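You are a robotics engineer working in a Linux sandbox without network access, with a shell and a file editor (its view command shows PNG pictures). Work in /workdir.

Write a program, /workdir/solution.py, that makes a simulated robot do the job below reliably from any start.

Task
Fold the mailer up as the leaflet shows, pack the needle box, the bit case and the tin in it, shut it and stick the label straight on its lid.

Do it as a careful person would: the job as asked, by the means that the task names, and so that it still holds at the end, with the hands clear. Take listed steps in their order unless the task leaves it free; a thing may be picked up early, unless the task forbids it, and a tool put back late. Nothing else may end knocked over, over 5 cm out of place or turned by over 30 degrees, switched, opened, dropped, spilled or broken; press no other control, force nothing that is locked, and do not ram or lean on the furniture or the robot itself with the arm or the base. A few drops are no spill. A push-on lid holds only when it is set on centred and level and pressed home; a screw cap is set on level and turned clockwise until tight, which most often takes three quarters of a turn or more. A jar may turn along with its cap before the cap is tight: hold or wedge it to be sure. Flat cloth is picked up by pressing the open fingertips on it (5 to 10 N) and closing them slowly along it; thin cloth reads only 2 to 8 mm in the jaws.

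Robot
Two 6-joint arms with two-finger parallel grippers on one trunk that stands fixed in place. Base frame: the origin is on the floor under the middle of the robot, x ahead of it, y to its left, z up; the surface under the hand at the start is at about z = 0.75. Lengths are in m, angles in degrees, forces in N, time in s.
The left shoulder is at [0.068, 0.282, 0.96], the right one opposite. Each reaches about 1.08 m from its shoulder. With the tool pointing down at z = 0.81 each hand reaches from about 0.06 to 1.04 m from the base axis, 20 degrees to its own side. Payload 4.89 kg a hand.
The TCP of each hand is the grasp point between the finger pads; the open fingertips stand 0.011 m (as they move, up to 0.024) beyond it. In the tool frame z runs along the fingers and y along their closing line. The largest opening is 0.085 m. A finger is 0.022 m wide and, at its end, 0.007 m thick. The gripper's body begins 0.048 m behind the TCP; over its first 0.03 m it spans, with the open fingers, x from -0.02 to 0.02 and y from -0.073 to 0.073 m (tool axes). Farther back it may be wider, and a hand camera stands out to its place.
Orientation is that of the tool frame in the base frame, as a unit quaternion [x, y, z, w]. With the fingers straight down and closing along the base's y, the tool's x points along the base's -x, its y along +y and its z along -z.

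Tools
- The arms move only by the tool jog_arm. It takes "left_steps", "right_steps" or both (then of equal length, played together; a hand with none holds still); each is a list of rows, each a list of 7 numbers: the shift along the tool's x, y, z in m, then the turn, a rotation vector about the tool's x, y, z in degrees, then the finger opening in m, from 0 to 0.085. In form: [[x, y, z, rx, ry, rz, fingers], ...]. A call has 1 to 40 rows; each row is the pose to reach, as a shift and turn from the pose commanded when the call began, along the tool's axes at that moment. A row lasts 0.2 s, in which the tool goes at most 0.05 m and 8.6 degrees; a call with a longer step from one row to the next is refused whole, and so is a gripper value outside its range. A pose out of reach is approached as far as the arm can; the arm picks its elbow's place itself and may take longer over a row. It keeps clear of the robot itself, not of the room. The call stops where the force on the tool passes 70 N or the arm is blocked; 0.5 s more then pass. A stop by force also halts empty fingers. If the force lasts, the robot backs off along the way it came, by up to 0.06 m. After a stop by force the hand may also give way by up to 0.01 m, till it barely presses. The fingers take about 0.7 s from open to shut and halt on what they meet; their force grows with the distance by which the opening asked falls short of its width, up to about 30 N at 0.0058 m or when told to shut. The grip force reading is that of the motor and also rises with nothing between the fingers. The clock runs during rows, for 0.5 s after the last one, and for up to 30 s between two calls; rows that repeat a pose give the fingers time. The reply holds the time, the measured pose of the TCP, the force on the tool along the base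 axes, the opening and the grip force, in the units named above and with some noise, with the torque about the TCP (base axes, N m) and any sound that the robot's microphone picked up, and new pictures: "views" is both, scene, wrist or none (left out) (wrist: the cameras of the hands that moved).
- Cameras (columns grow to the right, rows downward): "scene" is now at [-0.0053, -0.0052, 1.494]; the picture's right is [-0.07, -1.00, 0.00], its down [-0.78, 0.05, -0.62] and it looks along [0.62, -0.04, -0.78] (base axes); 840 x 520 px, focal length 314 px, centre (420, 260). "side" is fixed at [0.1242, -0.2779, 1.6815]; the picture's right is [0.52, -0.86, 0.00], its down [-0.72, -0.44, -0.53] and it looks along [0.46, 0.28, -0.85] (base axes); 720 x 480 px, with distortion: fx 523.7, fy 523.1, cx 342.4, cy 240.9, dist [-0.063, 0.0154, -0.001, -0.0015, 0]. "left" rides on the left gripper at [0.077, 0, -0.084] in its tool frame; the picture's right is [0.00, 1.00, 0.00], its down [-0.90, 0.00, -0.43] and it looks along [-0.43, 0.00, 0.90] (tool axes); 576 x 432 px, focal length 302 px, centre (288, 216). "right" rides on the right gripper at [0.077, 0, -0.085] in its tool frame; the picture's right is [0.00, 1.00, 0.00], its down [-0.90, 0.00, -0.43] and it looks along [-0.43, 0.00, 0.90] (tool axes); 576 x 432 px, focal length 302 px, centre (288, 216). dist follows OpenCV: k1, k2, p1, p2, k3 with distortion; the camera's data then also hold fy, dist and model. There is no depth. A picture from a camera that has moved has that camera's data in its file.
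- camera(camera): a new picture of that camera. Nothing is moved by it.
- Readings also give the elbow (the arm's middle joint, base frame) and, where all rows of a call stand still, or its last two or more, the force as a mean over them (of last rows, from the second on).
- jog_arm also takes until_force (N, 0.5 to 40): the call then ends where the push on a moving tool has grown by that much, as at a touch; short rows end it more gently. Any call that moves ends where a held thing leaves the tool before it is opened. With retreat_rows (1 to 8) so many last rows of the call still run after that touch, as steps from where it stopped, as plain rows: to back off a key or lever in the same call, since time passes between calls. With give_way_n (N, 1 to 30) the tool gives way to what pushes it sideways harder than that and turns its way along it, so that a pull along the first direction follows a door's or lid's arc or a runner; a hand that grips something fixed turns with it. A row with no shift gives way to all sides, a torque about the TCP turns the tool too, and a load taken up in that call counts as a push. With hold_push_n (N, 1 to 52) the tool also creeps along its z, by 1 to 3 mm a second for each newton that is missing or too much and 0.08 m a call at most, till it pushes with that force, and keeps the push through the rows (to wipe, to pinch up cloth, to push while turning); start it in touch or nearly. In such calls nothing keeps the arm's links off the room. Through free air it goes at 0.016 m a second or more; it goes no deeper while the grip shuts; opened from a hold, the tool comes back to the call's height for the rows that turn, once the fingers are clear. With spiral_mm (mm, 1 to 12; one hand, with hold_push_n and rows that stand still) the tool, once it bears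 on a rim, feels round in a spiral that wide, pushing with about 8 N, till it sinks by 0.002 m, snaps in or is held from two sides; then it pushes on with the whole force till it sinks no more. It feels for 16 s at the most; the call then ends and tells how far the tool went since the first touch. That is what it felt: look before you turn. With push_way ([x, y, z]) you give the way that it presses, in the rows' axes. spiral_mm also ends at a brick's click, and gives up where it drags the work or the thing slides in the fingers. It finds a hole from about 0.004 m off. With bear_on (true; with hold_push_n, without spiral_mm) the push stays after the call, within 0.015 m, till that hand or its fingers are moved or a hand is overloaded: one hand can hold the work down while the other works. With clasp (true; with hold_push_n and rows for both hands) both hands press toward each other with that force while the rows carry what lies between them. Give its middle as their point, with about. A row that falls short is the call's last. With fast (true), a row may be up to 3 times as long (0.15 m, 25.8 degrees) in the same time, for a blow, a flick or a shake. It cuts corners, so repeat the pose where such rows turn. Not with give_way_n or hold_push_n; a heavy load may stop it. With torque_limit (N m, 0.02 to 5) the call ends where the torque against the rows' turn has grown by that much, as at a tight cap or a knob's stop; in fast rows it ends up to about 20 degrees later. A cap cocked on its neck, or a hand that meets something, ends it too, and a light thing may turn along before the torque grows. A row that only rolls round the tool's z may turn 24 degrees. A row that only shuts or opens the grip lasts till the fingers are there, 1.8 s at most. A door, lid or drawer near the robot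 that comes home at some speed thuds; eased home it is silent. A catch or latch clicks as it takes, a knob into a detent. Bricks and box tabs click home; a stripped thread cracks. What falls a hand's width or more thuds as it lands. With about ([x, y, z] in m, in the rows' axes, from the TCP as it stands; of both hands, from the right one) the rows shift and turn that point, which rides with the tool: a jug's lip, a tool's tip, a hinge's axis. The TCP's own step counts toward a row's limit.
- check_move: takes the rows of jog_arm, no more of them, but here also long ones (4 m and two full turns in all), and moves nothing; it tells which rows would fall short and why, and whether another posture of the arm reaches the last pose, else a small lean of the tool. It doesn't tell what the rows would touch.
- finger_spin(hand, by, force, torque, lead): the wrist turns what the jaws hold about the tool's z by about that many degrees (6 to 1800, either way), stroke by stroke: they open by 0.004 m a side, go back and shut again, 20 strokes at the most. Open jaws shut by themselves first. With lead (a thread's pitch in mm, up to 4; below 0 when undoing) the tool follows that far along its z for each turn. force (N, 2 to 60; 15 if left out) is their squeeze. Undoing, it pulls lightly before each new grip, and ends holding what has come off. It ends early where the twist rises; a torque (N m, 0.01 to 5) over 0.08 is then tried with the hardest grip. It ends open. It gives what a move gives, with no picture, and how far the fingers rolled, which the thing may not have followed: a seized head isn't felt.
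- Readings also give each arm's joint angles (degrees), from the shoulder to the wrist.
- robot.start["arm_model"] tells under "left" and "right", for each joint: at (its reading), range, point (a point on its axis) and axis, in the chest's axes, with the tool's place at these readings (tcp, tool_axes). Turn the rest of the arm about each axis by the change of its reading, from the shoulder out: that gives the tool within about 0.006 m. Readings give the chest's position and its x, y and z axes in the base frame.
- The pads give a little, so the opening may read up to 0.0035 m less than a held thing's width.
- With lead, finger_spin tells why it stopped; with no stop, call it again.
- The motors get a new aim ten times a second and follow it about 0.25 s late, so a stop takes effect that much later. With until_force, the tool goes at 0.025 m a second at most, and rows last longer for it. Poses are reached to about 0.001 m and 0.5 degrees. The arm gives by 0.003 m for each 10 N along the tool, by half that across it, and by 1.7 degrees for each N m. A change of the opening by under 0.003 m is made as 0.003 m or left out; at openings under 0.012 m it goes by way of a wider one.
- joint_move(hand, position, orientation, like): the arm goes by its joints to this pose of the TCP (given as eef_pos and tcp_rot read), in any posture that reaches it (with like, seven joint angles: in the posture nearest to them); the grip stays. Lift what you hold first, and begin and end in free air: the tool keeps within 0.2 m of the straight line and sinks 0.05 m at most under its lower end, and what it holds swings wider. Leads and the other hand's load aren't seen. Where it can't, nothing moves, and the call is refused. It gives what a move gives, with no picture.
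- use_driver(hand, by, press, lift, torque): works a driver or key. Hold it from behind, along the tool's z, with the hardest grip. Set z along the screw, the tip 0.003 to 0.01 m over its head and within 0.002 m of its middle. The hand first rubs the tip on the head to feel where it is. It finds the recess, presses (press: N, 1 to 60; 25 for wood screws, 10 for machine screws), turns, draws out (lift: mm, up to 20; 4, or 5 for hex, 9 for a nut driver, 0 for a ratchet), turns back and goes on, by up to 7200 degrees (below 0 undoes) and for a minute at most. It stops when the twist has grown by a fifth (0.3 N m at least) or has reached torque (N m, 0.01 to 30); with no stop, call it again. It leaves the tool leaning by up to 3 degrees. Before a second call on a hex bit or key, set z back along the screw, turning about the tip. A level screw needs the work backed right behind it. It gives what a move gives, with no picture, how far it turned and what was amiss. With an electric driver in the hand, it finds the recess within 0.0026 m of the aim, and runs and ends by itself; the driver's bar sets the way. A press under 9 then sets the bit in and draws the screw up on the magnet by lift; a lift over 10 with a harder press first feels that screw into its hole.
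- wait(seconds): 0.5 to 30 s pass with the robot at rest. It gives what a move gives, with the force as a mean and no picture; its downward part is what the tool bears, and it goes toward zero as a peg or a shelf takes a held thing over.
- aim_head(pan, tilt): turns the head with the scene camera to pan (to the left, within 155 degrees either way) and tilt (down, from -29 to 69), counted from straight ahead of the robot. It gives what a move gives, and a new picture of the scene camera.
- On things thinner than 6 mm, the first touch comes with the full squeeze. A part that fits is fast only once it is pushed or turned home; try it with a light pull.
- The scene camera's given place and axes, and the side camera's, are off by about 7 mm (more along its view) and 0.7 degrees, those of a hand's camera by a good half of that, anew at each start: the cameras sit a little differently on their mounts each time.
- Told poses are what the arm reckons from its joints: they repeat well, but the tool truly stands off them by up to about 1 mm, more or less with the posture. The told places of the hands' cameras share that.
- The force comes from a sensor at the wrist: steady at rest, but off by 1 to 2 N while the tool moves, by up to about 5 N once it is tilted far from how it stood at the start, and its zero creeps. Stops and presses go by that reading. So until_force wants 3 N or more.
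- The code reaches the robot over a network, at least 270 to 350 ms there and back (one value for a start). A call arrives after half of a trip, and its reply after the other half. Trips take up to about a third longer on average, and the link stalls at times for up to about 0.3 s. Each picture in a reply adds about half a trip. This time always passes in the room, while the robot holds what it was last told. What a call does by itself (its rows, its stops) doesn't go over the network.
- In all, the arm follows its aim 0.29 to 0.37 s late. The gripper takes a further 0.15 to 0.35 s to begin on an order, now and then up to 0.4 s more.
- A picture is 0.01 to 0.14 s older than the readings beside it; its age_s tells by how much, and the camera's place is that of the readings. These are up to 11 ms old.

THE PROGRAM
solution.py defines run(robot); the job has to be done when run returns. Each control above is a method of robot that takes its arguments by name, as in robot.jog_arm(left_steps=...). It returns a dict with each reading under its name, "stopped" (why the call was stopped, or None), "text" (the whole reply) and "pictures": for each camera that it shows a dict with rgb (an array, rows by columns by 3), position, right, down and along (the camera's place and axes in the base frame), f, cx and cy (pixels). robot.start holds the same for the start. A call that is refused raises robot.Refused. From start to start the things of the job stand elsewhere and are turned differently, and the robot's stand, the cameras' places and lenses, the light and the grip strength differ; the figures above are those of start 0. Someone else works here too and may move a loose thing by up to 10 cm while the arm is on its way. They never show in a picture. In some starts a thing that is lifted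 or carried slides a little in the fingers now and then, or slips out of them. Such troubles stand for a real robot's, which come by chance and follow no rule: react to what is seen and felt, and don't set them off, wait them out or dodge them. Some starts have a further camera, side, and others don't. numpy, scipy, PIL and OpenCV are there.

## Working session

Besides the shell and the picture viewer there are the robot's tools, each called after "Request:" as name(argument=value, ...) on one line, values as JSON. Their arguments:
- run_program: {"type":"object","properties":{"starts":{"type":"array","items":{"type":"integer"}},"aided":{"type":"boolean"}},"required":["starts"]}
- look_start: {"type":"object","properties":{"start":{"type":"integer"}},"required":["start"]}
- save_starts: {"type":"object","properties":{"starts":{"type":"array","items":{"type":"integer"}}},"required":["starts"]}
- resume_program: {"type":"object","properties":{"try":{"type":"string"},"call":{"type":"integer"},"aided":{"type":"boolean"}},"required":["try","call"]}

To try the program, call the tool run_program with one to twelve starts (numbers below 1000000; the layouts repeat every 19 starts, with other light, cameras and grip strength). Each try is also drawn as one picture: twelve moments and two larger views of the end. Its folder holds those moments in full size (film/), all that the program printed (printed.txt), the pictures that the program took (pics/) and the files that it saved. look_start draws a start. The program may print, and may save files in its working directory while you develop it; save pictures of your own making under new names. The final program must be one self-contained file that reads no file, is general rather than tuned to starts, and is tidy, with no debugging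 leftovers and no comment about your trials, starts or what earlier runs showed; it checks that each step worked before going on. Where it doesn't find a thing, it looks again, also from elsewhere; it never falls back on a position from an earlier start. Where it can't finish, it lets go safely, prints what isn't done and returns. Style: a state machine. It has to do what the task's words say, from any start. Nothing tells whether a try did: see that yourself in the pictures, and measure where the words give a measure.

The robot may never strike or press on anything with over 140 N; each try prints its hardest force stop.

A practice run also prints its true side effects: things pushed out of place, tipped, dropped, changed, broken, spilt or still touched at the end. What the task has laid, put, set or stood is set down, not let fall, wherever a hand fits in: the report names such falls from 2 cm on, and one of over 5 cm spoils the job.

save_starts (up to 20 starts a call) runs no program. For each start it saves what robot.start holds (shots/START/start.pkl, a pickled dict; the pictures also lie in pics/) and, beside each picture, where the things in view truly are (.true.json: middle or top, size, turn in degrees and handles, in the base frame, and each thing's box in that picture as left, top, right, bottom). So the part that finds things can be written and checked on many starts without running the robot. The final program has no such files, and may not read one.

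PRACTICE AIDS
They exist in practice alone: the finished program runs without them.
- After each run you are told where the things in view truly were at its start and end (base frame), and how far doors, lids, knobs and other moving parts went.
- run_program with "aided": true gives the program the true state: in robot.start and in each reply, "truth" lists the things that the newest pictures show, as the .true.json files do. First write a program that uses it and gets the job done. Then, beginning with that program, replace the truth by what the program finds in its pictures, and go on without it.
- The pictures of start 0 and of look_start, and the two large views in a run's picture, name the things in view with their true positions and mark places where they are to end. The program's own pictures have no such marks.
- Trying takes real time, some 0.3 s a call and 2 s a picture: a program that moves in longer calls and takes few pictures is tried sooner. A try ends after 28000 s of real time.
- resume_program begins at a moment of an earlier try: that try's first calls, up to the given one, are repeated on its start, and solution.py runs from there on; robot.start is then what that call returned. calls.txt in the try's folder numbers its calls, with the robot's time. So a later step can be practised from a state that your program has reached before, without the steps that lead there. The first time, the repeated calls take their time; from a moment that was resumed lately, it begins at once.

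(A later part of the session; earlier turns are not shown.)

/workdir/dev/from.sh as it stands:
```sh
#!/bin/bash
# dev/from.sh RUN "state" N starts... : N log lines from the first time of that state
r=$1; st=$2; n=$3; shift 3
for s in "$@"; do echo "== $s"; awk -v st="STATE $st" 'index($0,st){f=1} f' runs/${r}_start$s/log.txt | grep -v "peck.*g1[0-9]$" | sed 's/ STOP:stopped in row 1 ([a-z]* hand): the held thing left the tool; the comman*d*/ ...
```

Request:
run_program(starts=[15,9,13,17,5,1,2,12], aided=true)

```text
start 15: the program ran to its end; ended at 1042 s after 552 calls; force stops 0; side effects: none; picture: runs/031_start15/film.png
truly, at the start (base frame, m): mailer middle [0.632, -0.062, 0.752], turned -87.0 degrees; needle box middle [0.61, 0.32, 0.759], turned -118.0 degrees; mailer inside top [0.636, -0.061, 0.753], turned -87.0 degrees; bit case middle [0.772, 0.245, 0.758], turned 95.0 degrees; tin middle [0.741, 0.143, 0.758], turned 146.0 degrees; label middle [0.805, -0.351, 0.826], turned -92.0 degrees; mailer right inner wall middle [0.645, -0.268, 0.752], turned to -0.0 degrees (shut 90.0, open 0.0); mailer right wall top middle [0.643, -0.231, 0.752], turned to -0.0 degrees (shut 90.0, open 0.0); mailer right outer wall middle [0.641, -0.194, 0.752], turned to 0.0 degrees (shut 90.0, open 0.0); mailer right front ear middle [0.553, -0.185, 0.752], turned to 0.0 degrees (shut 90.0, open 0.0); mailer right back ear middle [0.726, -0.175, 0.752], turned to -0.0 degrees (shut 90.0, open 0.0); mailer left inner wall middle [0.62, 0.145, 0.752], turned to -0.0 degrees (shut 90.0, open 0.0); mailer front wall middle [0.545, -0.067, 0.752], turned to -0.0 degrees (shut 90.0, open 0.0); mailer left wall top middle [0.622, 0.108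, 0.752], turned to -0.0 degrees (shut 90.0, open 0.0); mailer right lid wing middle [0.813, -0.163, 0.751], turned to 0.0 degrees (shut 90.0, open 0.0); mailer back wall middle [0.72, -0.056, 0.752], turned to 0.0 degrees (shut 90.0, open 0.0)
truly, at the end (base frame, m): mailer middle [0.618, 0.12, 0.751], turned -98.0 degrees; needle box middle [0.627, 0.174, 0.762], turned 171.0 degrees; mailer inside top [0.622, 0.119, 0.753], turned -98.0 degrees; bit case middle [0.614, 0.061, 0.761], turned 173.0 degrees; tin middle [0.615, 0.116, 0.761], turned 138.0 degrees; label middle [0.617, 0.1, 0.819], turned -98.0 degrees; mailer left wall top middle [0.632, 0.214, 0.82], turned to 87.9 degrees (shut 90.0, open 0.0); mailer right wall top middle [0.604, 0.026, 0.82], turned to 86.3 degrees (shut 90.0, open 0.0); mailer left front ear middle [0.601, 0.218, 0.784], turned to 89.5 degrees (shut 90.0, open 0.0); mailer left outer wall middle [0.632, 0.217, 0.786], turned to 89.6 degrees (shut 90.0, open 0.0); mailer right front ear middle [0.574, 0.03, 0.784], turned to 89.7 degrees (shut 90.0, open 0.0); mailer right outer wall middle [0.604, 0.022, 0.786], turned to 89.6 degrees (shut 90.0, open 0.0); mailer left lid wing middle [0.632, 0.204, 0.792], turned to 93.5 degrees (shut 90.0, open 0.0); mailer left inner wall middle [0.631, 0.21, 0.786], turned to 91.5 degrees (shut 90.0, open 0.0); mailer right lid wing middle [0.607, 0.035, 0.792], turned to 93.6 degrees (shut 90.0, open 0.0); mailer right inner wall middle [0.605, 0.029, 0.786], turned to 93.1 degrees (shut 90.0, open 0.0)
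truly, parts that move: mailer right inner wall turns from 90 (shut) to 0 (open) degrees: -0 at the start, -0 to 129.1 on the way, 93.1 at the end; mailer right wall top turns from 90 (shut) to 0 (open) degrees: -0 at the start, -3.1 to 88.1 on the way, 86.3 at the end; mailer right outer wall turns from 90 (shut) to 0 (open) degrees: 0 at the start, -0.1 to 90.4 on the way, 89.6 at the end; mailer right front ear turns from 90 (shut) to 0 (open) degrees: 0 at the start, -34.3 to 160.2 on the way, 89.7 at the end; mailer right back ear turns from 90 (shut) to 0 (open) degrees: -0 at the start, -13.1 to 158.3 on the way, 89.5 at the end; mailer left inner wall turns from 90 (shut) to 0 (open) degrees: -0 at the start, -0 to 127.8 on the way, 91.5 at the end; mailer front wall turns from 90 (shut) to 0 (open) degrees: -0 at the start, -0 to 147.7 on the way, 89.3 at the end; mailer left wall top turns from 90 (shut) to 0 (open) degrees: -0 at the start, -2.9 to 89.7 on the way, 87.9 at the end
left undone: None

start 9: the program ran to its end; ended at 1085 s after 568 calls; force stops 0; side effects: none; picture: runs/031_start9/film.png
truly, at the start (base frame, m): mailer middle [0.548, 0.004, 0.752], turned -56.0 degrees; needle box middle [0.679, 0.324, 0.759], turned 52.0 degrees; mailer inside top [0.552, 0.006, 0.753], turned -56.0 degrees; bit case middle [0.548, 0.419, 0.758], turned -170.0 degrees; tin middle [0.516, 0.309, 0.758], turned -60.0 degrees; label middle [0.559, -0.369, 0.826], turned -59.0 degrees; mailer right inner wall middle [0.663, -0.168, 0.752], turned to -0.0 degrees (shut 90.0, open 0.0); label feeder middle [0.612, -0.338, 0.787], turned -59.0 degrees; mailer right wall top middle [0.643, -0.137, 0.752], turned to -0.0 degrees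 (shut 90.0, open 0.0); mailer right outer wall middle [0.622, -0.106, 0.752], turned to 0.0 degrees (shut 90.0, open 0.0); mailer right front ear middle [0.543, -0.143, 0.752], turned to 0.0 degrees (shut 90.0, open 0.0); mailer right back ear middle [0.686, -0.047, 0.752], turned to -0.0 degrees (shut 90.0, open 0.0); mailer right lid wing middle [0.756, 0.008, 0.751], turned to 0.0 degrees (shut 90.0, open 0.0); mailer front wall middle [0.475, -0.045, 0.752], turned to -0.0 degrees (shut 90.0, open 0.0); mailer back wall middle [0.622, 0.053, 0.752], turned to 0.0 degrees (shut 90.0, open 0.0); mailer left lid wing middle [0.631, 0.194, 0.751], turned to 0.0 degrees (shut 90.0, open 0.0)
truly, at the end (base frame, m): mailer middle [0.508, 0.127, 0.751], turned -96.0 degrees; needle box middle [0.514, 0.181, 0.762], turned -5.0 degrees; mailer inside top [0.512, 0.126, 0.753], turned -96.0 degrees; bit case middle [0.505, 0.068, 0.761], turned 173.0 degrees; tin middle [0.506, 0.122, 0.761], turned -62.0 degrees; label middle [0.507, 0.105, 0.819], turned -96.0 degrees; mailer left wall top middle [0.517, 0.222, 0.82], turned to 88.1 degrees (shut 90.0, open 0.0); mailer right wall top middle [0.498, 0.032, 0.82], turned to 84.6 degrees (shut 90.0, open 0.0); mailer left front ear middle [0.487, 0.224, 0.784], turned to 89.5 degrees (shut 90.0, open 0.0); mailer left outer wall middle [0.518, 0.225, 0.786], turned to 89.6 degrees (shut 90.0, open 0.0); mailer right front ear middle [0.468, 0.035, 0.784], turned to 89.6 degrees (shut 90.0, open 0.0); mailer right outer wall middle [0.498, 0.029, 0.786], turned to 89.6 degrees (shut 90.0, open 0.0); mailer left lid wing middle [0.518, 0.212, 0.792], turned to 92.6 degrees (shut 90.0, open 0.0); mailer left inner wall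 middle [0.517, 0.218, 0.786], turned to 91.3 degrees (shut 90.0, open 0.0); mailer right inner wall middle [0.499, 0.036, 0.787], turned to 94.7 degrees (shut 90.0, open 0.0); mailer right lid wing middle [0.501, 0.042, 0.792], turned to 94.1 degrees (shut 90.0, open 0.0)
truly, parts that move: mailer right inner wall turns from 90 (shut) to 0 (open) degrees: -0 at the start, -0 to 126.3 on the way, 94.7 at the end; mailer right wall top turns from 90 (shut) to 0 (open) degrees: -0 at the start, -3.1 to 86.6 on the way, 84.6 at the end; mailer right outer wall turns from 90 (shut) to 0 (open) degrees: 0 at the start, 0 to 90.5 on the way, 89.6 at the end; mailer right front ear turns from 90 (shut) to 0 (open) degrees: 0 at the start, -34.6 to 160.3 on the way, 89.6 at the end; mailer right back ear turns from 90 (shut) to 0 (open) degrees: -0 at the start, -12.4 to 157.4 on the way, 89.5 at the end; mailer right lid wing turns from 90 (shut) to 0 (open) degrees: 0 at the start, 0 to 161.8 on the way, 94.1 at the end; mailer front wall turns from 90 (shut) to 0 (open) degrees: -0 at the start, -0 to 147.5 on the way, 89.3 at the end; mailer back wall turns from 90 (shut) to 0 (open) degrees: 0 at the start, -0.1 to 147.4 on the way, 91 at the end
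left undone: None

start 13: the program ran to its end; ended at 205 s after 117 calls; force stops 3, the hardest at 70 N; side effects: none; picture: runs/031_start13/film.png
truly, at the start (base frame, m): mailer middle [0.49, -0.159, 0.752], turned -126.0 degrees; needle box middle [0.393, 0.087, 0.759], turned 7.0 degrees; mailer inside top [0.493, -0.162, 0.753], turned -126.0 degrees; bit case middle [0.557, 0.31, 0.758], turned -174.0 degrees; tin middle [0.641, 0.129, 0.758], turned 26.0 degrees; label middle [0.438, -0.462, 0.826], turned -98.0 degrees; mailer left inner wall middle [0.612, 0.007, 0.752], turned to -0.0 degrees (shut 90.0, open 0.0); mailer left front ear middle [0.491, -0.012, 0.752], turned to 0.0 degrees (shut 90.0, open 0.0); mailer left wall top middle [0.591, -0.022, 0.752], turned to -0.0 degrees (shut 90.0, open 0.0); label feeder middle [0.498, -0.47, 0.787], turned -98.0 degrees; mailer left outer wall middle [0.568, -0.052, 0.752], turned to 0.0 degrees (shut 90.0, open 0.0); mailer right lid wing middle [0.564, -0.353, 0.751], turned to 0.0 degrees (shut 90.0, open 0.0); mailer right back ear middle [0.489, -0.306, 0.752], turned to -0.0 degrees (shut 90.0, open 0.0); mailer tuck flap middle [0.697, -0.312, 0.751], turned to 0.0 degrees (shut 90.0, open 0.0); mailer lid middle [0.631, -0.263, 0.751], turned to 0.0 degrees (shut 90.0, open 0.0); mailer left back ear middle [0.63, -0.115, 0.752], turned to -0.0 degrees (shut 90.0, open 0.0)
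truly, at the end (base frame, m): mailer middle [0.457, 0.109, 0.752], turned -86.0 degrees; needle box middle [0.43, 0.53, 0.759], turned 0.0 degrees; mailer inside top [0.461, 0.109, 0.753], turned -86.0 degrees; bit case middle [0.55, 0.53, 0.758], turned -180.0 degrees; tin middle [0.668, 0.53, 0.758], turned 31.0 degrees; label middle [0.438, -0.462, 0.826], turned -98.0 degrees; mailer lid middle [0.631, 0.122, 0.752], turned to -0.0 degrees (shut 90.0, open 0.0); mailer back wall middle [0.545, 0.115, 0.752], turned to 0.0 degrees (shut 90.0, open 0.0); mailer right lid wing middle [0.639, 0.01, 0.752], turned to 0.0 degrees (shut 90.0, open 0.0); mailer right back ear middle [0.552, -0.003, 0.752], turned to 0.0 degrees (shut 90.0, open 0.0); mailer tuck flap middle [0.713, 0.129, 0.751], turned to 0.0 degrees (shut 90.0, open 0.0); mailer left lid wing middle [0.622, 0.234, 0.752], turned to 0.1 degrees (shut 90.0, open 0.0); mailer left back ear middle [0.534, 0.234, 0.752], turned to 0.1 degrees (shut 90.0, open 0.0); mailer right outer wall middle [0.467, -0.023, 0.752], turned to -0.0 degrees (shut 90.0, open 0.0); mailer left outer wall middle [0.447, 0.241, 0.752], turned to -0.0 degrees (shut 90.0, open 0.0); mailer right wall top middle [0.47, -0.061, 0.752], turned to 0.0 degrees (shut 90.0, open 0.0)
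truly, parts that move: mailer left inner wall turns from 90 (shut) to 0 (open) degrees: -0 at the start, -0 to -0 on the way, 0 at the end; mailer left front ear turns from 90 (shut) to 0 (open) degrees: 0 at the start, 0 to 0.2 on the way, 0.1 at the end; mailer left wall top turns from 90 (shut) to 0 (open) degrees: -0 at the start, -0 to -0 on the way, 0 at the end; mailer left outer wall turns from 90 (shut) to 0 (open) degrees: 0 at the start, 0 to 0 on the way, -0 at the end; mailer right lid wing turns from 90 (shut) to 0 (open) degrees: 0 at the start, 0 to 0 on the way, 0 at the end; mailer right back ear turns from 90 (shut) to 0 (open) degrees: -0 at the start, -0 to -0 on the way, 0 at the end; mailer tuck flap turns from 90 (shut) to 0 (open) degrees: 0 at the start, 0 to 0 on the way, 0 at the end; mailer lid turns from 90 (shut) to 0 (open) degrees: 0 at the start, 0 to 0 on the way, -0 at the end
left undone: square

start 17: the program ran to its end; ended at 713 s after 355 calls; force stops 0; side effects: none; picture: runs/031_start17/film.png
truly, at the start (base frame, m): mailer middle [0.494, 0.116, 0.752], turned -78.0 degrees; needle box middle [0.751, 0.43, 0.759], turned -173.0 degrees; mailer inside top [0.498, 0.117, 0.753], turned -78.0 degrees; bit case middle [0.56, 0.533, 0.758], turned -155.0 degrees; tin middle [0.462, 0.463, 0.758], turned -170.0 degrees; label middle [0.594, -0.172, 0.826], turned -122.0 degrees; mailer right wall top middle [0.53, -0.05, 0.752], turned to -0.0 degrees (shut 90.0, open 0.0); mailer right outer wall middle [0.522, -0.014, 0.752], turned to 0.0 degrees (shut 90.0, open 0.0); mailer right inner wall middle [0.537, -0.086, 0.752], turned to -0.0 degrees (shut 90.0, open 0.0); mailer right back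 ear middle [0.604, 0.018, 0.752], turned to -0.0 degrees (shut 90.0, open 0.0); mailer right front ear middle [0.434, -0.018, 0.752], turned to 0.0 degrees (shut 90.0, open 0.0); label feeder middle [0.646, -0.204, 0.787], turned -122.0 degrees; mailer right lid wing middle [0.688, 0.043, 0.751], turned to 0.0 degrees (shut 90.0, open 0.0); mailer back wall middle [0.581, 0.134, 0.752], turned to 0.0 degrees (shut 90.0, open 0.0); mailer left inner wall middle [0.451, 0.318, 0.752], turned to -0.0 degrees (shut 90.0, open 0.0); mailer front wall middle [0.409, 0.098, 0.752], turned to -0.0 degrees (shut 90.0, open 0.0)
truly, at the end (base frame, m): mailer middle [0.509, 0.17, 0.751], turned -90.0 degrees; needle box middle [0.744, 0.584, 0.759], turned 180.0 degrees; mailer inside top [0.513, 0.17, 0.753], turned -90.0 degrees; bit case middle [0.475, 0.582, 0.758], turned -180.0 degrees; tin middle [0.593, 0.583, 0.758], turned -170.0 degrees; label middle [0.594, -0.172, 0.826], turned -122.0 degrees; mailer left wall top middle [0.509, 0.311, 0.808], turned to 35.0 degrees (shut 90.0, open 0.0); mailer left lid wing middle [0.566, 0.282, 0.872], turned to 0.3 degrees (shut 90.0, open 0.0); mailer right lid wing middle [0.566, 0.058, 0.872], turned to 0.5 degrees (shut 90.0, open 0.0); mailer left inner wall middle [0.509, 0.279, 0.819], turned to 81.1 degrees (shut 90.0, open 0.0); mailer right wall top middle [0.509, 0.075, 0.82], turned to 86.5 degrees (shut 90.0, open 0.0); mailer left outer wall middle [0.509, 0.29, 0.778], turned to 51.3 degrees (shut 90.0, open 0.0); mailer left front ear middle [0.478, 0.265, 0.785], turned to 88.7 degrees (shut 90.0, open 0.0); mailer right front ear middle [0.478, 0.075, 0.785], turned to 89.5 degrees (shut 90.0, open 0.0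); mailer right outer wall middle [0.509, 0.071, 0.786], turned to 89.6 degrees (shut 90.0, open 0.0); mailer left back ear middle [0.54, 0.265, 0.785], turned to 88.5 degrees (shut 90.0, open 0.0)
truly, parts that move: mailer right wall top turns from 90 (shut) to 0 (open) degrees: -0 at the start, -3.1 to 88.1 on the way, 86.5 at the end; mailer right outer wall turns from 90 (shut) to 0 (open) degrees: 0 at the start, -0.1 to 90.5 on the way, 89.6 at the end; mailer right inner wall turns from 90 (shut) to 0 (open) degrees: -0 at the start, -0 to 127.3 on the way, 92.8 at the end; mailer right back ear turns from 90 (shut) to 0 (open) degrees: -0 at the start, -13.6 to 156.2 on the way, 89.5 at the end; mailer right front ear turns from 90 (shut) to 0 (open) degrees: 0 at the start, -32.7 to 162 on the way, 89.5 at the end; mailer right lid wing turns from 90 (shut) to 0 (open) degrees: 0 at the start, 0 to 0.8 on the way, 0.5 at the end; mailer back wall turns from 90 (shut) to 0 (open) degrees: 0 at the start, -0.2 to 148.4 on the way, 88.3 at the end; mailer left inner wall turns from 90 (shut) to 0 (open) degrees: -0 at the start, -0 to 146.5 on the way, 81.1 at the end
left undone: left side

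start 5: the program ran to its end; ended at 741 s after 362 calls; force stops 0; side effects: none; picture: runs/031_start5/film.png
truly, at the start (base frame, m): mailer middle [0.612, 0.031, 0.752], turned -99.0 degrees; needle box middle [0.771, 0.245, 0.759], turned -131.0 degrees; mailer inside top [0.616, 0.03, 0.753], turned -99.0 degrees; bit case middle [0.559, 0.278, 0.758], turned -16.0 degrees; tin middle [0.497, 0.196, 0.758], turned 141.0 degrees; label middle [0.511, -0.314, 0.826], turned -120.0 degrees; mailer right inner wall middle [0.58, -0.173, 0.752], turned to -0.0 degrees (shut 90.0, open 0.0); mailer right wall top middle [0.586, -0.137, 0.752], turned to -0.0 degrees (shut 90.0, open 0.0); label feeder middle [0.564, -0.344, 0.787], turned -120.0 degrees; mailer right outer wall middle [0.592, -0.1, 0.752], turned to 0.0 degrees (shut 90.0, open 0.0); mailer right back ear middle [0.679, -0.1, 0.752], turned to -0.0 degrees (shut 90.0, open 0.0); mailer right front ear middle [0.508, -0.073, 0.752], turned to 0.0 degrees (shut 90.0, open 0.0); mailer right lid wing middle [0.767, -0.107, 0.751], turned to 0.0 degrees (shut 90.0, open 0.0); mailer left inner wall middle [0.643, 0.235, 0.752], turned to -0.0 degrees (shut 90.0, open 0.0); mailer back wall middle [0.699, 0.017, 0.752], turned to 0.0 degrees (shut 90.0, open 0.0); mailer front wall middle [0.525, 0.044, 0.752], turned to -0.0 degrees (shut 90.0, open 0.0)
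truly, at the end (base frame, m): mailer middle [0.567, 0.124, 0.751], turned -97.0 degrees; needle box middle [0.765, 0.531, 0.759], turned -180.0 degrees; mailer inside top [0.571, 0.124, 0.753], turned -97.0 degrees; bit case middle [0.556, 0.531, 0.758], turned 0.0 degrees; tin middle [0.665, 0.59, 0.758], turned 141.0 degrees; label middle [0.511, -0.314, 0.826], turned -120.0 degrees; mailer left inner wall middle [0.582, 0.249, 0.831], turned to 80.0 degrees (shut 90.0, open 0.0); mailer left wall top middle [0.585, 0.27, 0.804], turned to 7.4 degrees (shut 90.0, open 0.0); mailer left lid wing middle [0.637, 0.228, 0.872], turned to 0.3 degrees (shut 90.0, open 0.0); mailer right lid wing middle [0.609, 0.006, 0.872], turned to 0.8 degrees (shut 90.0, open 0.0); mailer right wall top middle [0.555, 0.03, 0.82], turned to 85.6 degrees (shut 90.0, open 0.0); mailer left outer wall middle [0.582, 0.245, 0.776], turned to 46.8 degrees (shut 90.0, open 0.0); mailer left front ear middle [0.548, 0.223, 0.785], turned to 88.7 degrees (shut 90.0, open 0.0); mailer right front ear middle [0.524, 0.034, 0.785], turned to 89.5 degrees (shut 90.0, open 0.0); mailer right outer wall middle [0.555, 0.026, 0.786], turned to 89.6 degrees (shut 90.0, open 0.0); mailer left back ear middle [0.609, 0.215, 0.785], turned to 88.7 degrees (shut 90.0, open 0.0)
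truly, parts that move: mailer right inner wall turns from 90 (shut) to 0 (open) degrees: -0 at the start, -0 to 126.1 on the way, 93.7 at the end; mailer right wall top turns from 90 (shut) to 0 (open) degrees: -0 at the start, -3.1 to 87.2 on the way, 85.6 at the end; mailer right outer wall turns from 90 (shut) to 0 (open) degrees: 0 at the start, 0 to 90.4 on the way, 89.6 at the end; mailer right back ear turns from 90 (shut) to 0 (open) degrees: -0 at the start, -12.7 to 157.4 on the way, 89.5 at the end; mailer right front ear turns from 90 (shut) to 0 (open) degrees: 0 at the start, -34.2 to 160.4 on the way, 89.5 at the end; mailer right lid wing turns from 90 (shut) to 0 (open) degrees: 0 at the start, 0 to 1.4 on the way, 0.8 at the end; mailer left inner wall turns from 90 (shut) to 0 (open) degrees: -0 at the start, -0 to 137.2 on the way, 80 at the end; mailer back wall turns from 90 (shut) to 0 (open) degrees: 0 at the start, -0.1 to 147.5 on the way, 88.4 at the end
left undone: left side

start 1: the program ran to its end; ended at 745 s after 392 calls; force stops 3, the hardest at 70 N; side effects: none; picture: runs/031_start1/film.png
truly, at the start (base frame, m): mailer middle [0.449, 0.074, 0.752], turned -94.0 degrees; needle box middle [0.446, 0.512, 0.759], turned 84.0 degrees; mailer inside top [0.453, 0.074, 0.753], turned -94.0 degrees; bit case middle [0.501, 0.411, 0.758], turned -122.0 degrees; tin middle [0.625, 0.321, 0.758], turned 17.0 degrees; label middle [0.529, -0.23, 0.826], turned -115.0 degrees; mailer back wall middle [0.537, 0.068, 0.752], turned to 0.0 degrees (shut 90.0, open 0.0); mailer lid middle [0.623, 0.062, 0.751], turned to 0.0 degrees (shut 90.0, open 0.0); mailer right back ear middle [0.527, -0.051, 0.752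], turned to -0.0 degrees (shut 90.0, open 0.0); mailer right lid wing middle [0.614, -0.05, 0.751], turned to 0.0 degrees (shut 90.0, open 0.0); mailer right outer wall middle [0.439, -0.058, 0.752], turned to 0.0 degrees (shut 90.0, open 0.0); mailer tuck flap middle [0.705, 0.056, 0.751], turned to 0.0 degrees (shut 90.0, open 0.0); mailer left back ear middle [0.543, 0.186, 0.752], turned to -0.0 degrees (shut 90.0, open 0.0); mailer left lid wing middle [0.63, 0.173, 0.751], turned to 0.0 degrees (shut 90.0, open 0.0); mailer right wall top middle [0.437, -0.095, 0.752], turned to -0.0 degrees (shut 90.0, open 0.0); mailer left inner wall middle [0.463, 0.28, 0.752], turned to -0.0 degrees (shut 90.0, open 0.0)
truly, at the end (base frame, m): mailer middle [0.47, 0.123, 0.751], turned -91.0 degrees; needle box middle [0.446, 0.512, 0.759], turned 84.0 degrees; mailer inside top [0.474, 0.123, 0.753], turned -91.0 degrees; bit case middle [0.555, 0.538, 0.758], turned -180.0 degrees; tin middle [0.682, 0.537, 0.758], turned 17.0 degrees; label middle [0.529, -0.23, 0.826], turned -115.0 degrees; mailer left inner wall middle [0.472, 0.27, 0.831], turned to 65.0 degrees (shut 90.0, open 0.0); mailer left lid wing middle [0.528, 0.234, 0.872], turned to 0.3 degrees (shut 90.0, open 0.0); mailer right lid wing middle [0.525, 0.01, 0.872], turned to 0.6 degrees (shut 90.0, open 0.0); mailer left wall top middle [0.472, 0.276, 0.797], turned to 1.5 degrees (shut 90.0, open 0.0); mailer right wall top middle [0.469, 0.028, 0.82], turned to 87.1 degrees (shut 90.0, open 0.0); mailer left outer wall middle [0.471, 0.248, 0.773], turned to 39.5 degrees (shut 90.0, open 0.0); mailer left front ear middle [0.44, 0.22, 0.785], turned to 86.1 degrees (shut 90.0, open 0.0); mailer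 right front ear middle [0.438, 0.028, 0.785], turned to 89.5 degrees (shut 90.0, open 0.0); mailer right outer wall middle [0.469, 0.024, 0.786], turned to 89.6 degrees (shut 90.0, open 0.0); mailer right inner wall middle [0.469, 0.031, 0.786], turned to 92.3 degrees (shut 90.0, open 0.0)
truly, parts that move: mailer back wall turns from 90 (shut) to 0 (open) degrees: 0 at the start, -0.2 to 148.2 on the way, 88.5 at the end; mailer lid turns from 90 (shut) to 0 (open) degrees: 0 at the start, -0.2 to 0.1 on the way, -0.1 at the end; mailer right back ear turns from 90 (shut) to 0 (open) degrees: -0 at the start, -13.2 to 159.3 on the way, 89.5 at the end; mailer right lid wing turns from 90 (shut) to 0 (open) degrees: 0 at the start, 0 to 1.4 on the way, 0.6 at the end; mailer right outer wall turns from 90 (shut) to 0 (open) degrees: 0 at the start, -0.1 to 90.4 on the way, 89.6 at the end; mailer tuck flap turns from 90 (shut) to 0 (open) degrees: 0 at the start, 0 to 0 on the way, -0 at the end; mailer left back ear turns from 90 (shut) to 0 (open) degrees: -0 at the start, -34.3 to 159 on the way, 85.8 at the end; mailer left lid wing turns from 90 (shut) to 0 (open) degrees: 0 at the start, 0 to 0.4 on the way, 0.3 at the end
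left undone: left side

start 2: the program ran to its end; ended at 1182 s after 628 calls; force stops 0; side effects: none; picture: runs/031_start2/film.png
truly, at the start (base frame, m): mailer middle [0.743, 0.028, 0.752], turned -99.0 degrees; needle box middle [0.906, 0.268, 0.759], turned 163.0 degrees; mailer inside top [0.747, 0.028, 0.753], turned -99.0 degrees; bit case middle [0.766, 0.399, 0.758], turned 46.0 degrees; tin middle [0.659, 0.423, 0.758], turned 56.0 degrees; label middle [0.767, -0.277, 0.826], turned -59.0 degrees; mailer left inner wall middle [0.774, 0.232, 0.752], turned to -0.0 degrees (shut 90.0, open 0.0); mailer right front ear middle [0.639, -0.076, 0.752], turned to 0.0 degrees (shut 90.0, open 0.0); mailer left wall top middle [0.768, 0.196, 0.752], turned to -0.0 degrees (shut 90.0, open 0.0); mailer left front ear middle [0.675, 0.159, 0.752], turned to 0.0 degrees (shut 90.0, open 0.0); mailer left outer wall middle [0.763, 0.159, 0.752], turned to 0.0 degrees (shut 90.0, open 0.0); mailer front wall middle [0.656, 0.041, 0.752], turned to -0.0 degrees (shut 90.0, open 0.0); mailer right outer wall middle [0.723, -0.103, 0.752], turned to 0.0 degrees (shut 90.0, open 0.0); mailer right wall top middle [0.717, -0.14, 0.752], turned to -0.0 degrees (shut 90.0, open 0.0); mailer right inner wall middle [0.711, -0.176, 0.752], turned to -0.0 degrees (shut 90.0, open 0.0); mailer left back ear middle [0.846, 0.133, 0.752], turned to -0.0 degrees (shut 90.0, open 0.0)
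truly, at the end (base frame, m): mailer middle [0.662, 0.112, 0.751], turned -94.0 degrees; needle box middle [0.67, 0.165, 0.762], turned 176.0 degrees; mailer inside top [0.666, 0.111, 0.753], turned -94.0 degrees; bit case middle [0.66, 0.053, 0.761], turned -4.0 degrees; tin middle [0.662, 0.108, 0.761], turned 2.0 degrees; label middle [0.66, 0.089, 0.819], turned -95.0 degrees; mailer left wall top middle [0.67, 0.206, 0.82], turned to 86.5 degrees (shut 90.0, open 0.0); mailer right wall top middle [0.655, 0.017, 0.82], turned to 85.5 degrees (shut 90.0, open 0.0); mailer left front ear middle [0.639, 0.209, 0.784], turned to 89.5 degrees (shut 90.0, open 0.0); mailer right front ear middle [0.625, 0.019, 0.784], turned to 89.6 degrees (shut 90.0, open 0.0); mailer left outer wall middle [0.67, 0.21, 0.786], turned to 89.6 degrees (shut 90.0, open 0.0); mailer right outer wall middle [0.655, 0.013, 0.786], turned to 89.6 degrees (shut 90.0, open 0.0); mailer left lid wing middle [0.671, 0.197, 0.792], turned to 93.6 degrees (shut 90.0, open 0.0); mailer right lid wing middle [0.658, 0.025, 0.792], turned to 91.8 degrees (shut 90.0, open 0.0); mailer left inner wall middle [0.67, 0.203, 0.786], turned to 92.9 degrees (shut 90.0, open 0.0); mailer right inner wall middle [0.655, 0.02, 0.787], turned to 93.9 degrees (shut 90.0, open 0.0)
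truly, parts that move: mailer left inner wall turns from 90 (shut) to 0 (open) degrees: -0 at the start, -0 to 137.4 on the way, 92.9 at the end; mailer right front ear turns from 90 (shut) to 0 (open) degrees: 0 at the start, -34.9 to 160.7 on the way, 89.6 at the end; mailer left wall top turns from 90 (shut) to 0 (open) degrees: -0 at the start, -10.1 to 88.5 on the way, 86.5 at the end; mailer left front ear turns from 90 (shut) to 0 (open) degrees: 0 at the start, -27.5 to 162.3 on the way, 89.5 at the end; mailer left outer wall turns from 90 (shut) to 0 (open) degrees: 0 at the start, 0 to 90.5 on the way, 89.6 at the end; mailer front wall turns from 90 (shut) to 0 (open) degrees: -0 at the start, -0 to 147.9 on the way, 89.4 at the end; mailer right outer wall turns from 90 (shut) to 0 (open) degrees: 0 at the start, -0.1 to 90.4 on the way, 89.6 at the end; mailer right wall top turns from 90 (shut) to 0 (open) degrees: -0 at the start, -3 to 87.4 on the way, 85.5 at the end
left undone: None

start 12: the program ran to its end; ended at 1126 s after 614 calls; force stops 0; side effects: none; picture: runs/031_start12/film.png
truly, at the start (base frame, m): mailer middle [0.521, 0.069, 0.752], turned -82.0 degrees; needle box middle [0.41, 0.445, 0.759], turned -46.0 degrees; mailer inside top [0.525, 0.07, 0.753], turned -82.0 degrees; bit case middle [0.696, 0.316, 0.758], turned -15.0 degrees; tin middle [0.658, 0.397, 0.758], turned 58.0 degrees; label middle [0.633, -0.272, 0.826], turned -91.0 degrees; mailer right outer wall middle [0.54, -0.062, 0.752], turned to 0.0 degrees (shut 90.0, open 0.0); mailer right wall top middle [0.545, -0.099, 0.752], turned to -0.0 degrees (shut 90.0, open 0.0); mailer right back ear middle [0.624, -0.036, 0.752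], turned to -0.0 degrees (shut 90.0, open 0.0); mailer left inner wall middle [0.491, 0.273, 0.752], turned to -0.0 degrees (shut 90.0, open 0.0); mailer right inner wall middle [0.551, -0.135, 0.752], turned to -0.0 degrees (shut 90.0, open 0.0); mailer right front ear middle [0.452, -0.061, 0.752], turned to 0.0 degrees (shut 90.0, open 0.0); mailer left wall top middle [0.496, 0.237, 0.752], turned to -0.0 degrees (shut 90.0, open 0.0); mailer back wall middle [0.608, 0.082, 0.752], turned to 0.0 degrees (shut 90.0, open 0.0); mailer right lid wing middle [0.709, -0.017, 0.751], turned to 0.0 degrees (shut 90.0, open 0.0); mailer left back ear middle [0.589, 0.199, 0.752], turned to -0.0 degrees (shut 90.0, open 0.0)
truly, at the end (base frame, m): mailer middle [0.478, 0.118, 0.751], turned -93.0 degrees; needle box middle [0.482, 0.174, 0.762], turned -3.0 degrees; mailer inside top [0.482, 0.118, 0.753], turned -93.0 degrees; bit case middle [0.477, 0.061, 0.761], turned -2.0 degrees; tin middle [0.477, 0.115, 0.761], turned 59.0 degrees; label middle [0.475, 0.098, 0.819], turned -95.0 degrees; mailer left wall top middle [0.484, 0.213, 0.819], turned to 91.7 degrees (shut 90.0, open 0.0); mailer right wall top middle [0.473, 0.023, 0.82], turned to 86.7 degrees (shut 90.0, open 0.0); mailer left front ear middle [0.453, 0.215, 0.784], turned to 89.5 degrees (shut 90.0, open 0.0); mailer right front ear middle [0.442, 0.025, 0.784], turned to 89.7 degrees (shut 90.0, open 0.0); mailer left outer wall middle [0.484, 0.217, 0.786], turned to 89.6 degrees (shut 90.0, open 0.0); mailer right outer wall middle [0.472, 0.02, 0.786], turned to 89.6 degrees (shut 90.0, open 0.0); mailer left lid wing middle [0.485, 0.204, 0.792], turned to 93.3 degrees (shut 90.0, open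 0.0); mailer right lid wing middle [0.475, 0.033, 0.792], turned to 93.4 degrees (shut 90.0, open 0.0); mailer left inner wall middle [0.483, 0.209, 0.786], turned to 87.7 degrees (shut 90.0, open 0.0); mailer right inner wall middle [0.473, 0.027, 0.786], turned to 92.7 degrees (shut 90.0, open 0.0)
truly, parts that move: mailer right outer wall turns from 90 (shut) to 0 (open) degrees: 0 at the start, -0.1 to 90.5 on the way, 89.6 at the end; mailer right wall top turns from 90 (shut) to 0 (open) degrees: -0 at the start, -3.2 to 88.6 on the way, 86.7 at the end; mailer right back ear turns from 90 (shut) to 0 (open) degrees: -0 at the start, -13.1 to 156.7 on the way, 89.5 at the end; mailer left inner wall turns from 90 (shut) to 0 (open) degrees: -0 at the start, -0 to 109.5 on the way, 87.7 at the end; mailer right inner wall turns from 90 (shut) to 0 (open) degrees: -0 at the start, -0 to 127.9 on the way, 92.7 at the end; mailer right front ear turns from 90 (shut) to 0 (open) degrees: 0 at the start, -34.4 to 162.7 on the way, 89.7 at the end; mailer left wall top turns from 90 (shut) to 0 (open) degrees: -0 at the start, -3 to 100 on the way, 91.7 at the end; mailer back wall turns from 90 (shut) to 0 (open) degrees: 0 at the start, -0.1 to 147.8 on the way, 91 at the end
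left undone: None
```

```bash
cd /workdir; cp -r dev/src backup/src_031; dev/from.sh 031 "square" 24 13; for s in 17 5 1 2; do dev/from.sh 031 "left side" 22 $s | grep -v sight; done; for s in 15 9 12; do dev/from.sh 031 "right side" 36 $s | grep -E "==|rolled|click|let go"; done
```

```text
== 13
[101|60] STATE square
[103|62] sight 0.98 err 0.7 0.5 -0.5
[108|66] sight 0.98 err 1.1 -0.2 -0.5
[112|68] sight 0.97 err 0.6 0.3 -0.5
[116|70] to slide l[-160,-77,0] F[0,-1,3] g0
Could not slide the blank to a free place: stopped in row 6 (right hand): the force on the tool passed its limit at 70 N 
[118|72] trouble l[-159,-81,0] F[0,-1,2] g0 M[-5,0,0] STOP:stopped in row 6 (right hand): the force on the tool passed its limit 
[126|76] STATE square
[130|78] sight 0.98 err 0.3 0.5 -0.4
[134|82] sight 0.98 err 0.7 0.0 -0.4
[138|84] sight 0.97 err 0.2 0.5 -0.4
[142|86] to slide l[-161,-76,0] F[0,-2,5] g0
Could not slide the blank to a free place: stopped in row 15 (right hand): the force on the tool passed its limit at 70 N 
[147|88] trouble l[-194,-109,1] F[0,0,0] g0 M[-43,-24,0] STOP:stopped in row 15 (right hand): the force on the tool passed its limit
[154|92] STATE square
[158|94] sight 0.98 err 0.3 0.0 -0.3
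[163|98] sight 0.89 err 1.1 -0.2 -0.3
[167|100] sight 0.98 err 0.4 0.3 -0.3
[171|102] to slide l[-161,-75,0] F[0,-2,8] g0
Could not slide the blank to a free place: stopped in row 11 (left hand): the force on the tool passed its limit at 70 N 
[183|105] trouble l[-221,-312,0] F[3,-2,5] g0 M[-150,-161,41] STOP:stopped in row 11 (left hand): the force on the tool passed its limit 
[192|109] STATE square
[195|111] sight 0.99 err 0.7 0.6 0.3
[200|115] sight 0.29 err 9.5 -1.2 -0.1
== 17
[520|262] STATE left side
[548|273] pried -0.8 l[-170,0,60] F[0,-1,9] g0 M[-1,2,1] LIW=98
[552|276] to seize l[-229,0,67] F[1,-2,1] g46 M[-1,2,1] LIW=52
[567|283] side let go l[-189,0,127] F[1,-2,0] g36 M[-1,3,1] LIW=30
[574|286] rolled 40 l[-100,1,85] F[-2,-3,7] g79 M[-2,3,0] LIW=48 LWT=3 LOW=70
Could not roll and lock the left wall: stopped in row 9 (left hand): the force on the tool changed by as much as was asked; the commanded pose now lies on the row's line,
[577|288] trouble l[-87,1,90] F[-6,-8,29] g59 M[-2,3,0] LIW=46 LOW=78
[588|293] STATE left side
[607|304] rolled 40 l[-98,0,83] F[0,-2,0] g75 M[-1,2,0] LOW=65
[610|306] rolled 85 l[-80,0,72] F[-4,-5,11] g61 M[-1,2,0] LIW=52 LWT=-14 LOW=85
[615|308] rolled 175 l[-96,1,41] F[-8,-4,23] g64 M[-1,2,0] LIW=135 LWT=-46 LOW=75
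Could not roll and lock the left wall: the inner wall did not roll in
[615|309] trouble l[-96,1,41] F[-8,-4,23] g64 M[-1,2,0] LIW=146 LWT=-59
[626|314] STATE left side
[646|325] rolled 40 l[-100,0,85] F[-2,-3,5] g76 M[-1,2,0] LIW=123 LWT=-14 LOW=60 LFE=92
[650|327] rolled 85 l[-79,0,70] F[-1,-1,5] g60 M[-1,3,0] LIW=108 LOW=84
== 5
[542|266] STATE left side
[568|277] pried -0.8 l[-171,0,61] F[0,0,7] g0 LIW=95 LWT=4
[573|280] to seize l[-230,0,67] F[-2,0,1] g46 LIW=50 LWT=-0
[588|287] side let go l[-189,0,127] F[-1,0,0] g36 M[-1,2,0] LIW=29
[594|290] rolled 40 l[-99,-1,83] F[-3,0,0] g75 M[-1,2,0] LIW=41 LOW=65
[598|292] rolled 85 l[-81,0,72] F[-4,-1,9] g62 M[-2,2,0] LIW=48 LWT=-7 LOW=84
[604|294] rolled 175 l[-94,0,37] F[-3,0,8] g68 M[-2,2,0] LIW=96 LOW=72 LWT=2
Could not roll and lock the left wall: the inner wall did not roll in
[604|295] trouble l[-94,0,37] F[-3,0,8] g68 M[-2,2,0]
[614|300] STATE left side
[634|311] rolled 40 l[-100,0,84] F[-3,1,3] g78 LIW=71 LWT=5 LOW=65
[640|314] rolled 85 l[-79,0,69] F[-2,-1,4] g60 LIW=107 LWT=9 LBE=89
Could not roll and lock the left wall: stopped in row 11 (left hand): the force on the tool changed by as much as was asked; the commanded pose now lies on the row's line
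[644|316] trouble l[-72,1,52] F[4,-2,7] g44 LOW=69 LFE=87
[659|321] STATE left side
[679|332] rolled 40 l[-100,0,84] F[-4,0,4] g78 LIW=82 LWT=5 LOW=62
== 1
[565|295] STATE left side
[592|308] pried -0.2 l[-171,0,61] F[-2,-1,8] g0 LIW=96 LWT=3
[597|311] to seize l[-229,0,66] F[1,1,-4] g46 LIW=50 LWT=0
[612|318] side let go l[-189,0,126] F[0,1,-3] g36 M[0,1,1] LIW=30
[620|322] rolled 40 l[-100,1,85] F[-1,0,1] g78 M[0,1,1] LIW=50 LWT=4 LOW=69
[623|324] rolled 85 l[-82,1,80] F[-5,-3,21] g76 M[0,2,1] LIW=58 LWT=6 LOW=78
Could not roll and lock the left wall: stopped in row 8 (left hand): the force on the tool changed by as much as was asked; the commanded pose now lies on the row's line,
[628|327] trouble l[-82,2,45] F[-1,0,6] g42 M[0,2,1] LIW=109 LBE=86 LFE=86 LOW=57 LWT=9
[640|332] STATE left side
[658|343] rolled 40 l[-100,0,85] F[-3,2,-1] g76 LIW=112 LWT=9 LBE=96 LOW=46
[661|345] rolled 85 l[-79,0,69] F[-2,1,2] g60 LIW=109 LOW=66 LBE=94 LFE=93
Could not roll and lock the left wall: stopped in row 11 (left hand): the force on the tool changed by as much as was asked; the commanded pose now lies on the row's line
[665|347] trouble l[-75,1,51] F[-1,-1,5] g43 LBE=87 LFE=87
[676|352] STATE left side
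[693|363] rolled 40 l[-100,0,85] F[-4,3,1] g77 LIW=110 LWT=9 LOW=51 LBE=93
[697|365] rolled 85 l[-79,0,68] F[-2,1,2] g60 LOW=65 LFE=93
== 2
[522|264] STATE left side
[549|275] pried -0.8 l[-171,0,61] F[-1,-1,8] g0 LIW=95 LWT=4
[554|278] to seize l[-230,0,67] F[2,2,0] g46 LIW=50 LWT=0
[569|285] side let go l[-190,0,127] F[1,1,0] g36 LIW=30
[575|288] rolled 40 l[-99,0,83] F[0,2,0] g75 LIW=41 LOW=65
[578|290] rolled 85 l[-81,0,72] F[-4,0,9] g62 LIW=48 LWT=-10 LOW=85
[583|292] rolled 175 l[-94,1,38] F[-3,-2,10] g68 LIW=93 LOW=71 LWT=4
Could not roll and lock the left wall: the inner wall did not roll in
[583|293] trouble l[-94,1,38] F[-3,-2,10] g68
[594|298] STATE left side
[615|309] rolled 40 l[-100,0,84] F[-1,2,4] g79 LIW=62 LWT=4 LOW=68
[619|311] rolled 85 l[-79,1,69] F[0,1,4] g61 LIW=82 LWT=7
Could not roll and lock the left wall: stopped in row 13 (left hand): the force on the tool changed by as much as was asked; the commanded pose now lies on the row's line
[623|313] trouble l[-77,1,49] F[2,-1,9] g40 M[-1,2,0] LIW=108 LFE=87 LBE=87 LOW=62
[634|318] STATE left side
[653|329] rolled 40 l[-100,1,86] F[-2,2,5] g77 LIW=89 LWT=6 LOW=59
== 15
[482|239] side let go r[189,0,127] F[0,0,0] g36 RIW=30
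[488|242] rolled 40 r[98,0,83] F[1,1,1] g76 RIW=69 RWT=6 ROW=70
[491|244] rolled 85 r[78,0,67] F[1,0,1] g56 RIW=83 RWT=8 ROW=85
[496|246] rolled 175 r[92,-1,29] F[-1,0,8] g16 RIW=128 ROW=90 RWT=41
[515|255] peck 99.2 r[98,29,11] F[0,-4,22] g16 M[0,2,0] RBE=90 RIW=92 RWT=88 click, click
[571|286] side let go l[-189,-1,126] F[-1,0,-1] g36 M[-1,2,0] LIW=29
[577|289] rolled 40 l[-98,0,82] F[-2,0,-1] g75 M[-2,2,0] LIW=68 LWT=6 LOW=72
[580|291] rolled 85 l[-79,0,67] F[-1,-1,-1] g56 M[-2,2,1] LIW=82 LWT=8 LOW=87
[586|293] rolled 175 l[-93,0,28] F[-1,0,8] g16 M[-2,2,1] LIW=127 LOW=90 LWT=42
[608|303] peck 99.9 l[-100,29,11] F[0,-1,21] g16 M[-2,3,0] LIW=91 LWT=90 click, click
== 9
[484|240] side let go r[190,0,127] F[0,-2,1] g36 RIW=30
[490|243] rolled 40 r[99,1,83] F[1,-2,3] g75 RIW=69 RWT=6 ROW=70
[494|245] rolled 85 r[78,0,67] F[1,-2,3] g55 RIW=83 RWT=8 ROW=86
[500|247] rolled 175 r[92,0,27] F[0,0,5] g14 RIW=126 ROW=90 RWT=50
[516|254] peck 97.8 r[96,29,11] F[-1,-1,22] g15 RIW=94 RWT=87 click, click
[573|284] side let go l[-190,-1,127] F[0,1,0] g36 LIW=30
[580|287] rolled 40 l[-101,0,86] F[-3,-1,8] g78 M[-1,2,1] LIW=46 LWT=3 LOW=70
[583|289] rolled 85 l[-84,1,80] F[-3,-1,21] g79 M[-1,2,1] LIW=52 LWT=5 LOW=81
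[616|307] rolled 40 l[-98,0,83] F[0,1,1] g75 LIW=66 LWT=9 LOW=70
[621|309] rolled 85 l[-78,0,67] F[0,2,1] g57 LIW=80 LWT=12 LOW=86
[626|311] rolled 175 l[-93,1,27] F[-3,1,8] g15 LIW=124 LOW=90 LWT=48
[648|322] peck 99.2 l[-99,29,11] F[2,-1,22] g15 M[-2,3,0] LIW=90 LWT=90 click, click
== 12
[475|243] side let go r[189,0,127] F[0,0,0] g36 RIW=30
[482|247] rolled 40 r[99,0,82] F[1,0,1] g76 RIW=69 RWT=6 ROW=70
[485|249] rolled 85 r[79,1,68] F[1,-1,1] g58 RIW=83 RWT=8 ROW=84
[490|251] rolled 175 r[92,1,28] F[-2,-1,7] g14 RIW=128 ROW=90 RWT=47
[507|259] peck 98.5 r[98,30,11] F[0,0,23] g17 M[1,2,0] RIW=92 RWT=89 click, click
[563|290] side let go l[-189,1,126] F[-1,1,-1] g36 LIW=31
[570|293] rolled 40 l[-100,1,84] F[-6,4,7] g78 LIW=46 LWT=2 LOW=70
[574|295] rolled 85 l[-82,1,80] F[-6,-3,23] g77 LIW=50 LWT=5 LOW=81
[606|313] rolled 40 l[-100,1,84] F[-5,2,2] g76 LIW=14 LWT=98 LOW=54
[609|315] rolled 85 l[-78,1,68] F[-3,2,3] g58 LIW=8 LWT=82 LOW=82
[640|332] rolled 40 l[-100,0,85] F[-4,4,2] g77 LWT=70 LOW=63
[643|334] rolled 85 l[-80,0,70] F[-3,1,2] g60 LWT=67 LOW=87
[648|336] rolled 175 l[-93,0,35] F[-4,-2,14] g48 LWT=99 LOW=90 LIW=61 LFE=94 LBE=94
```

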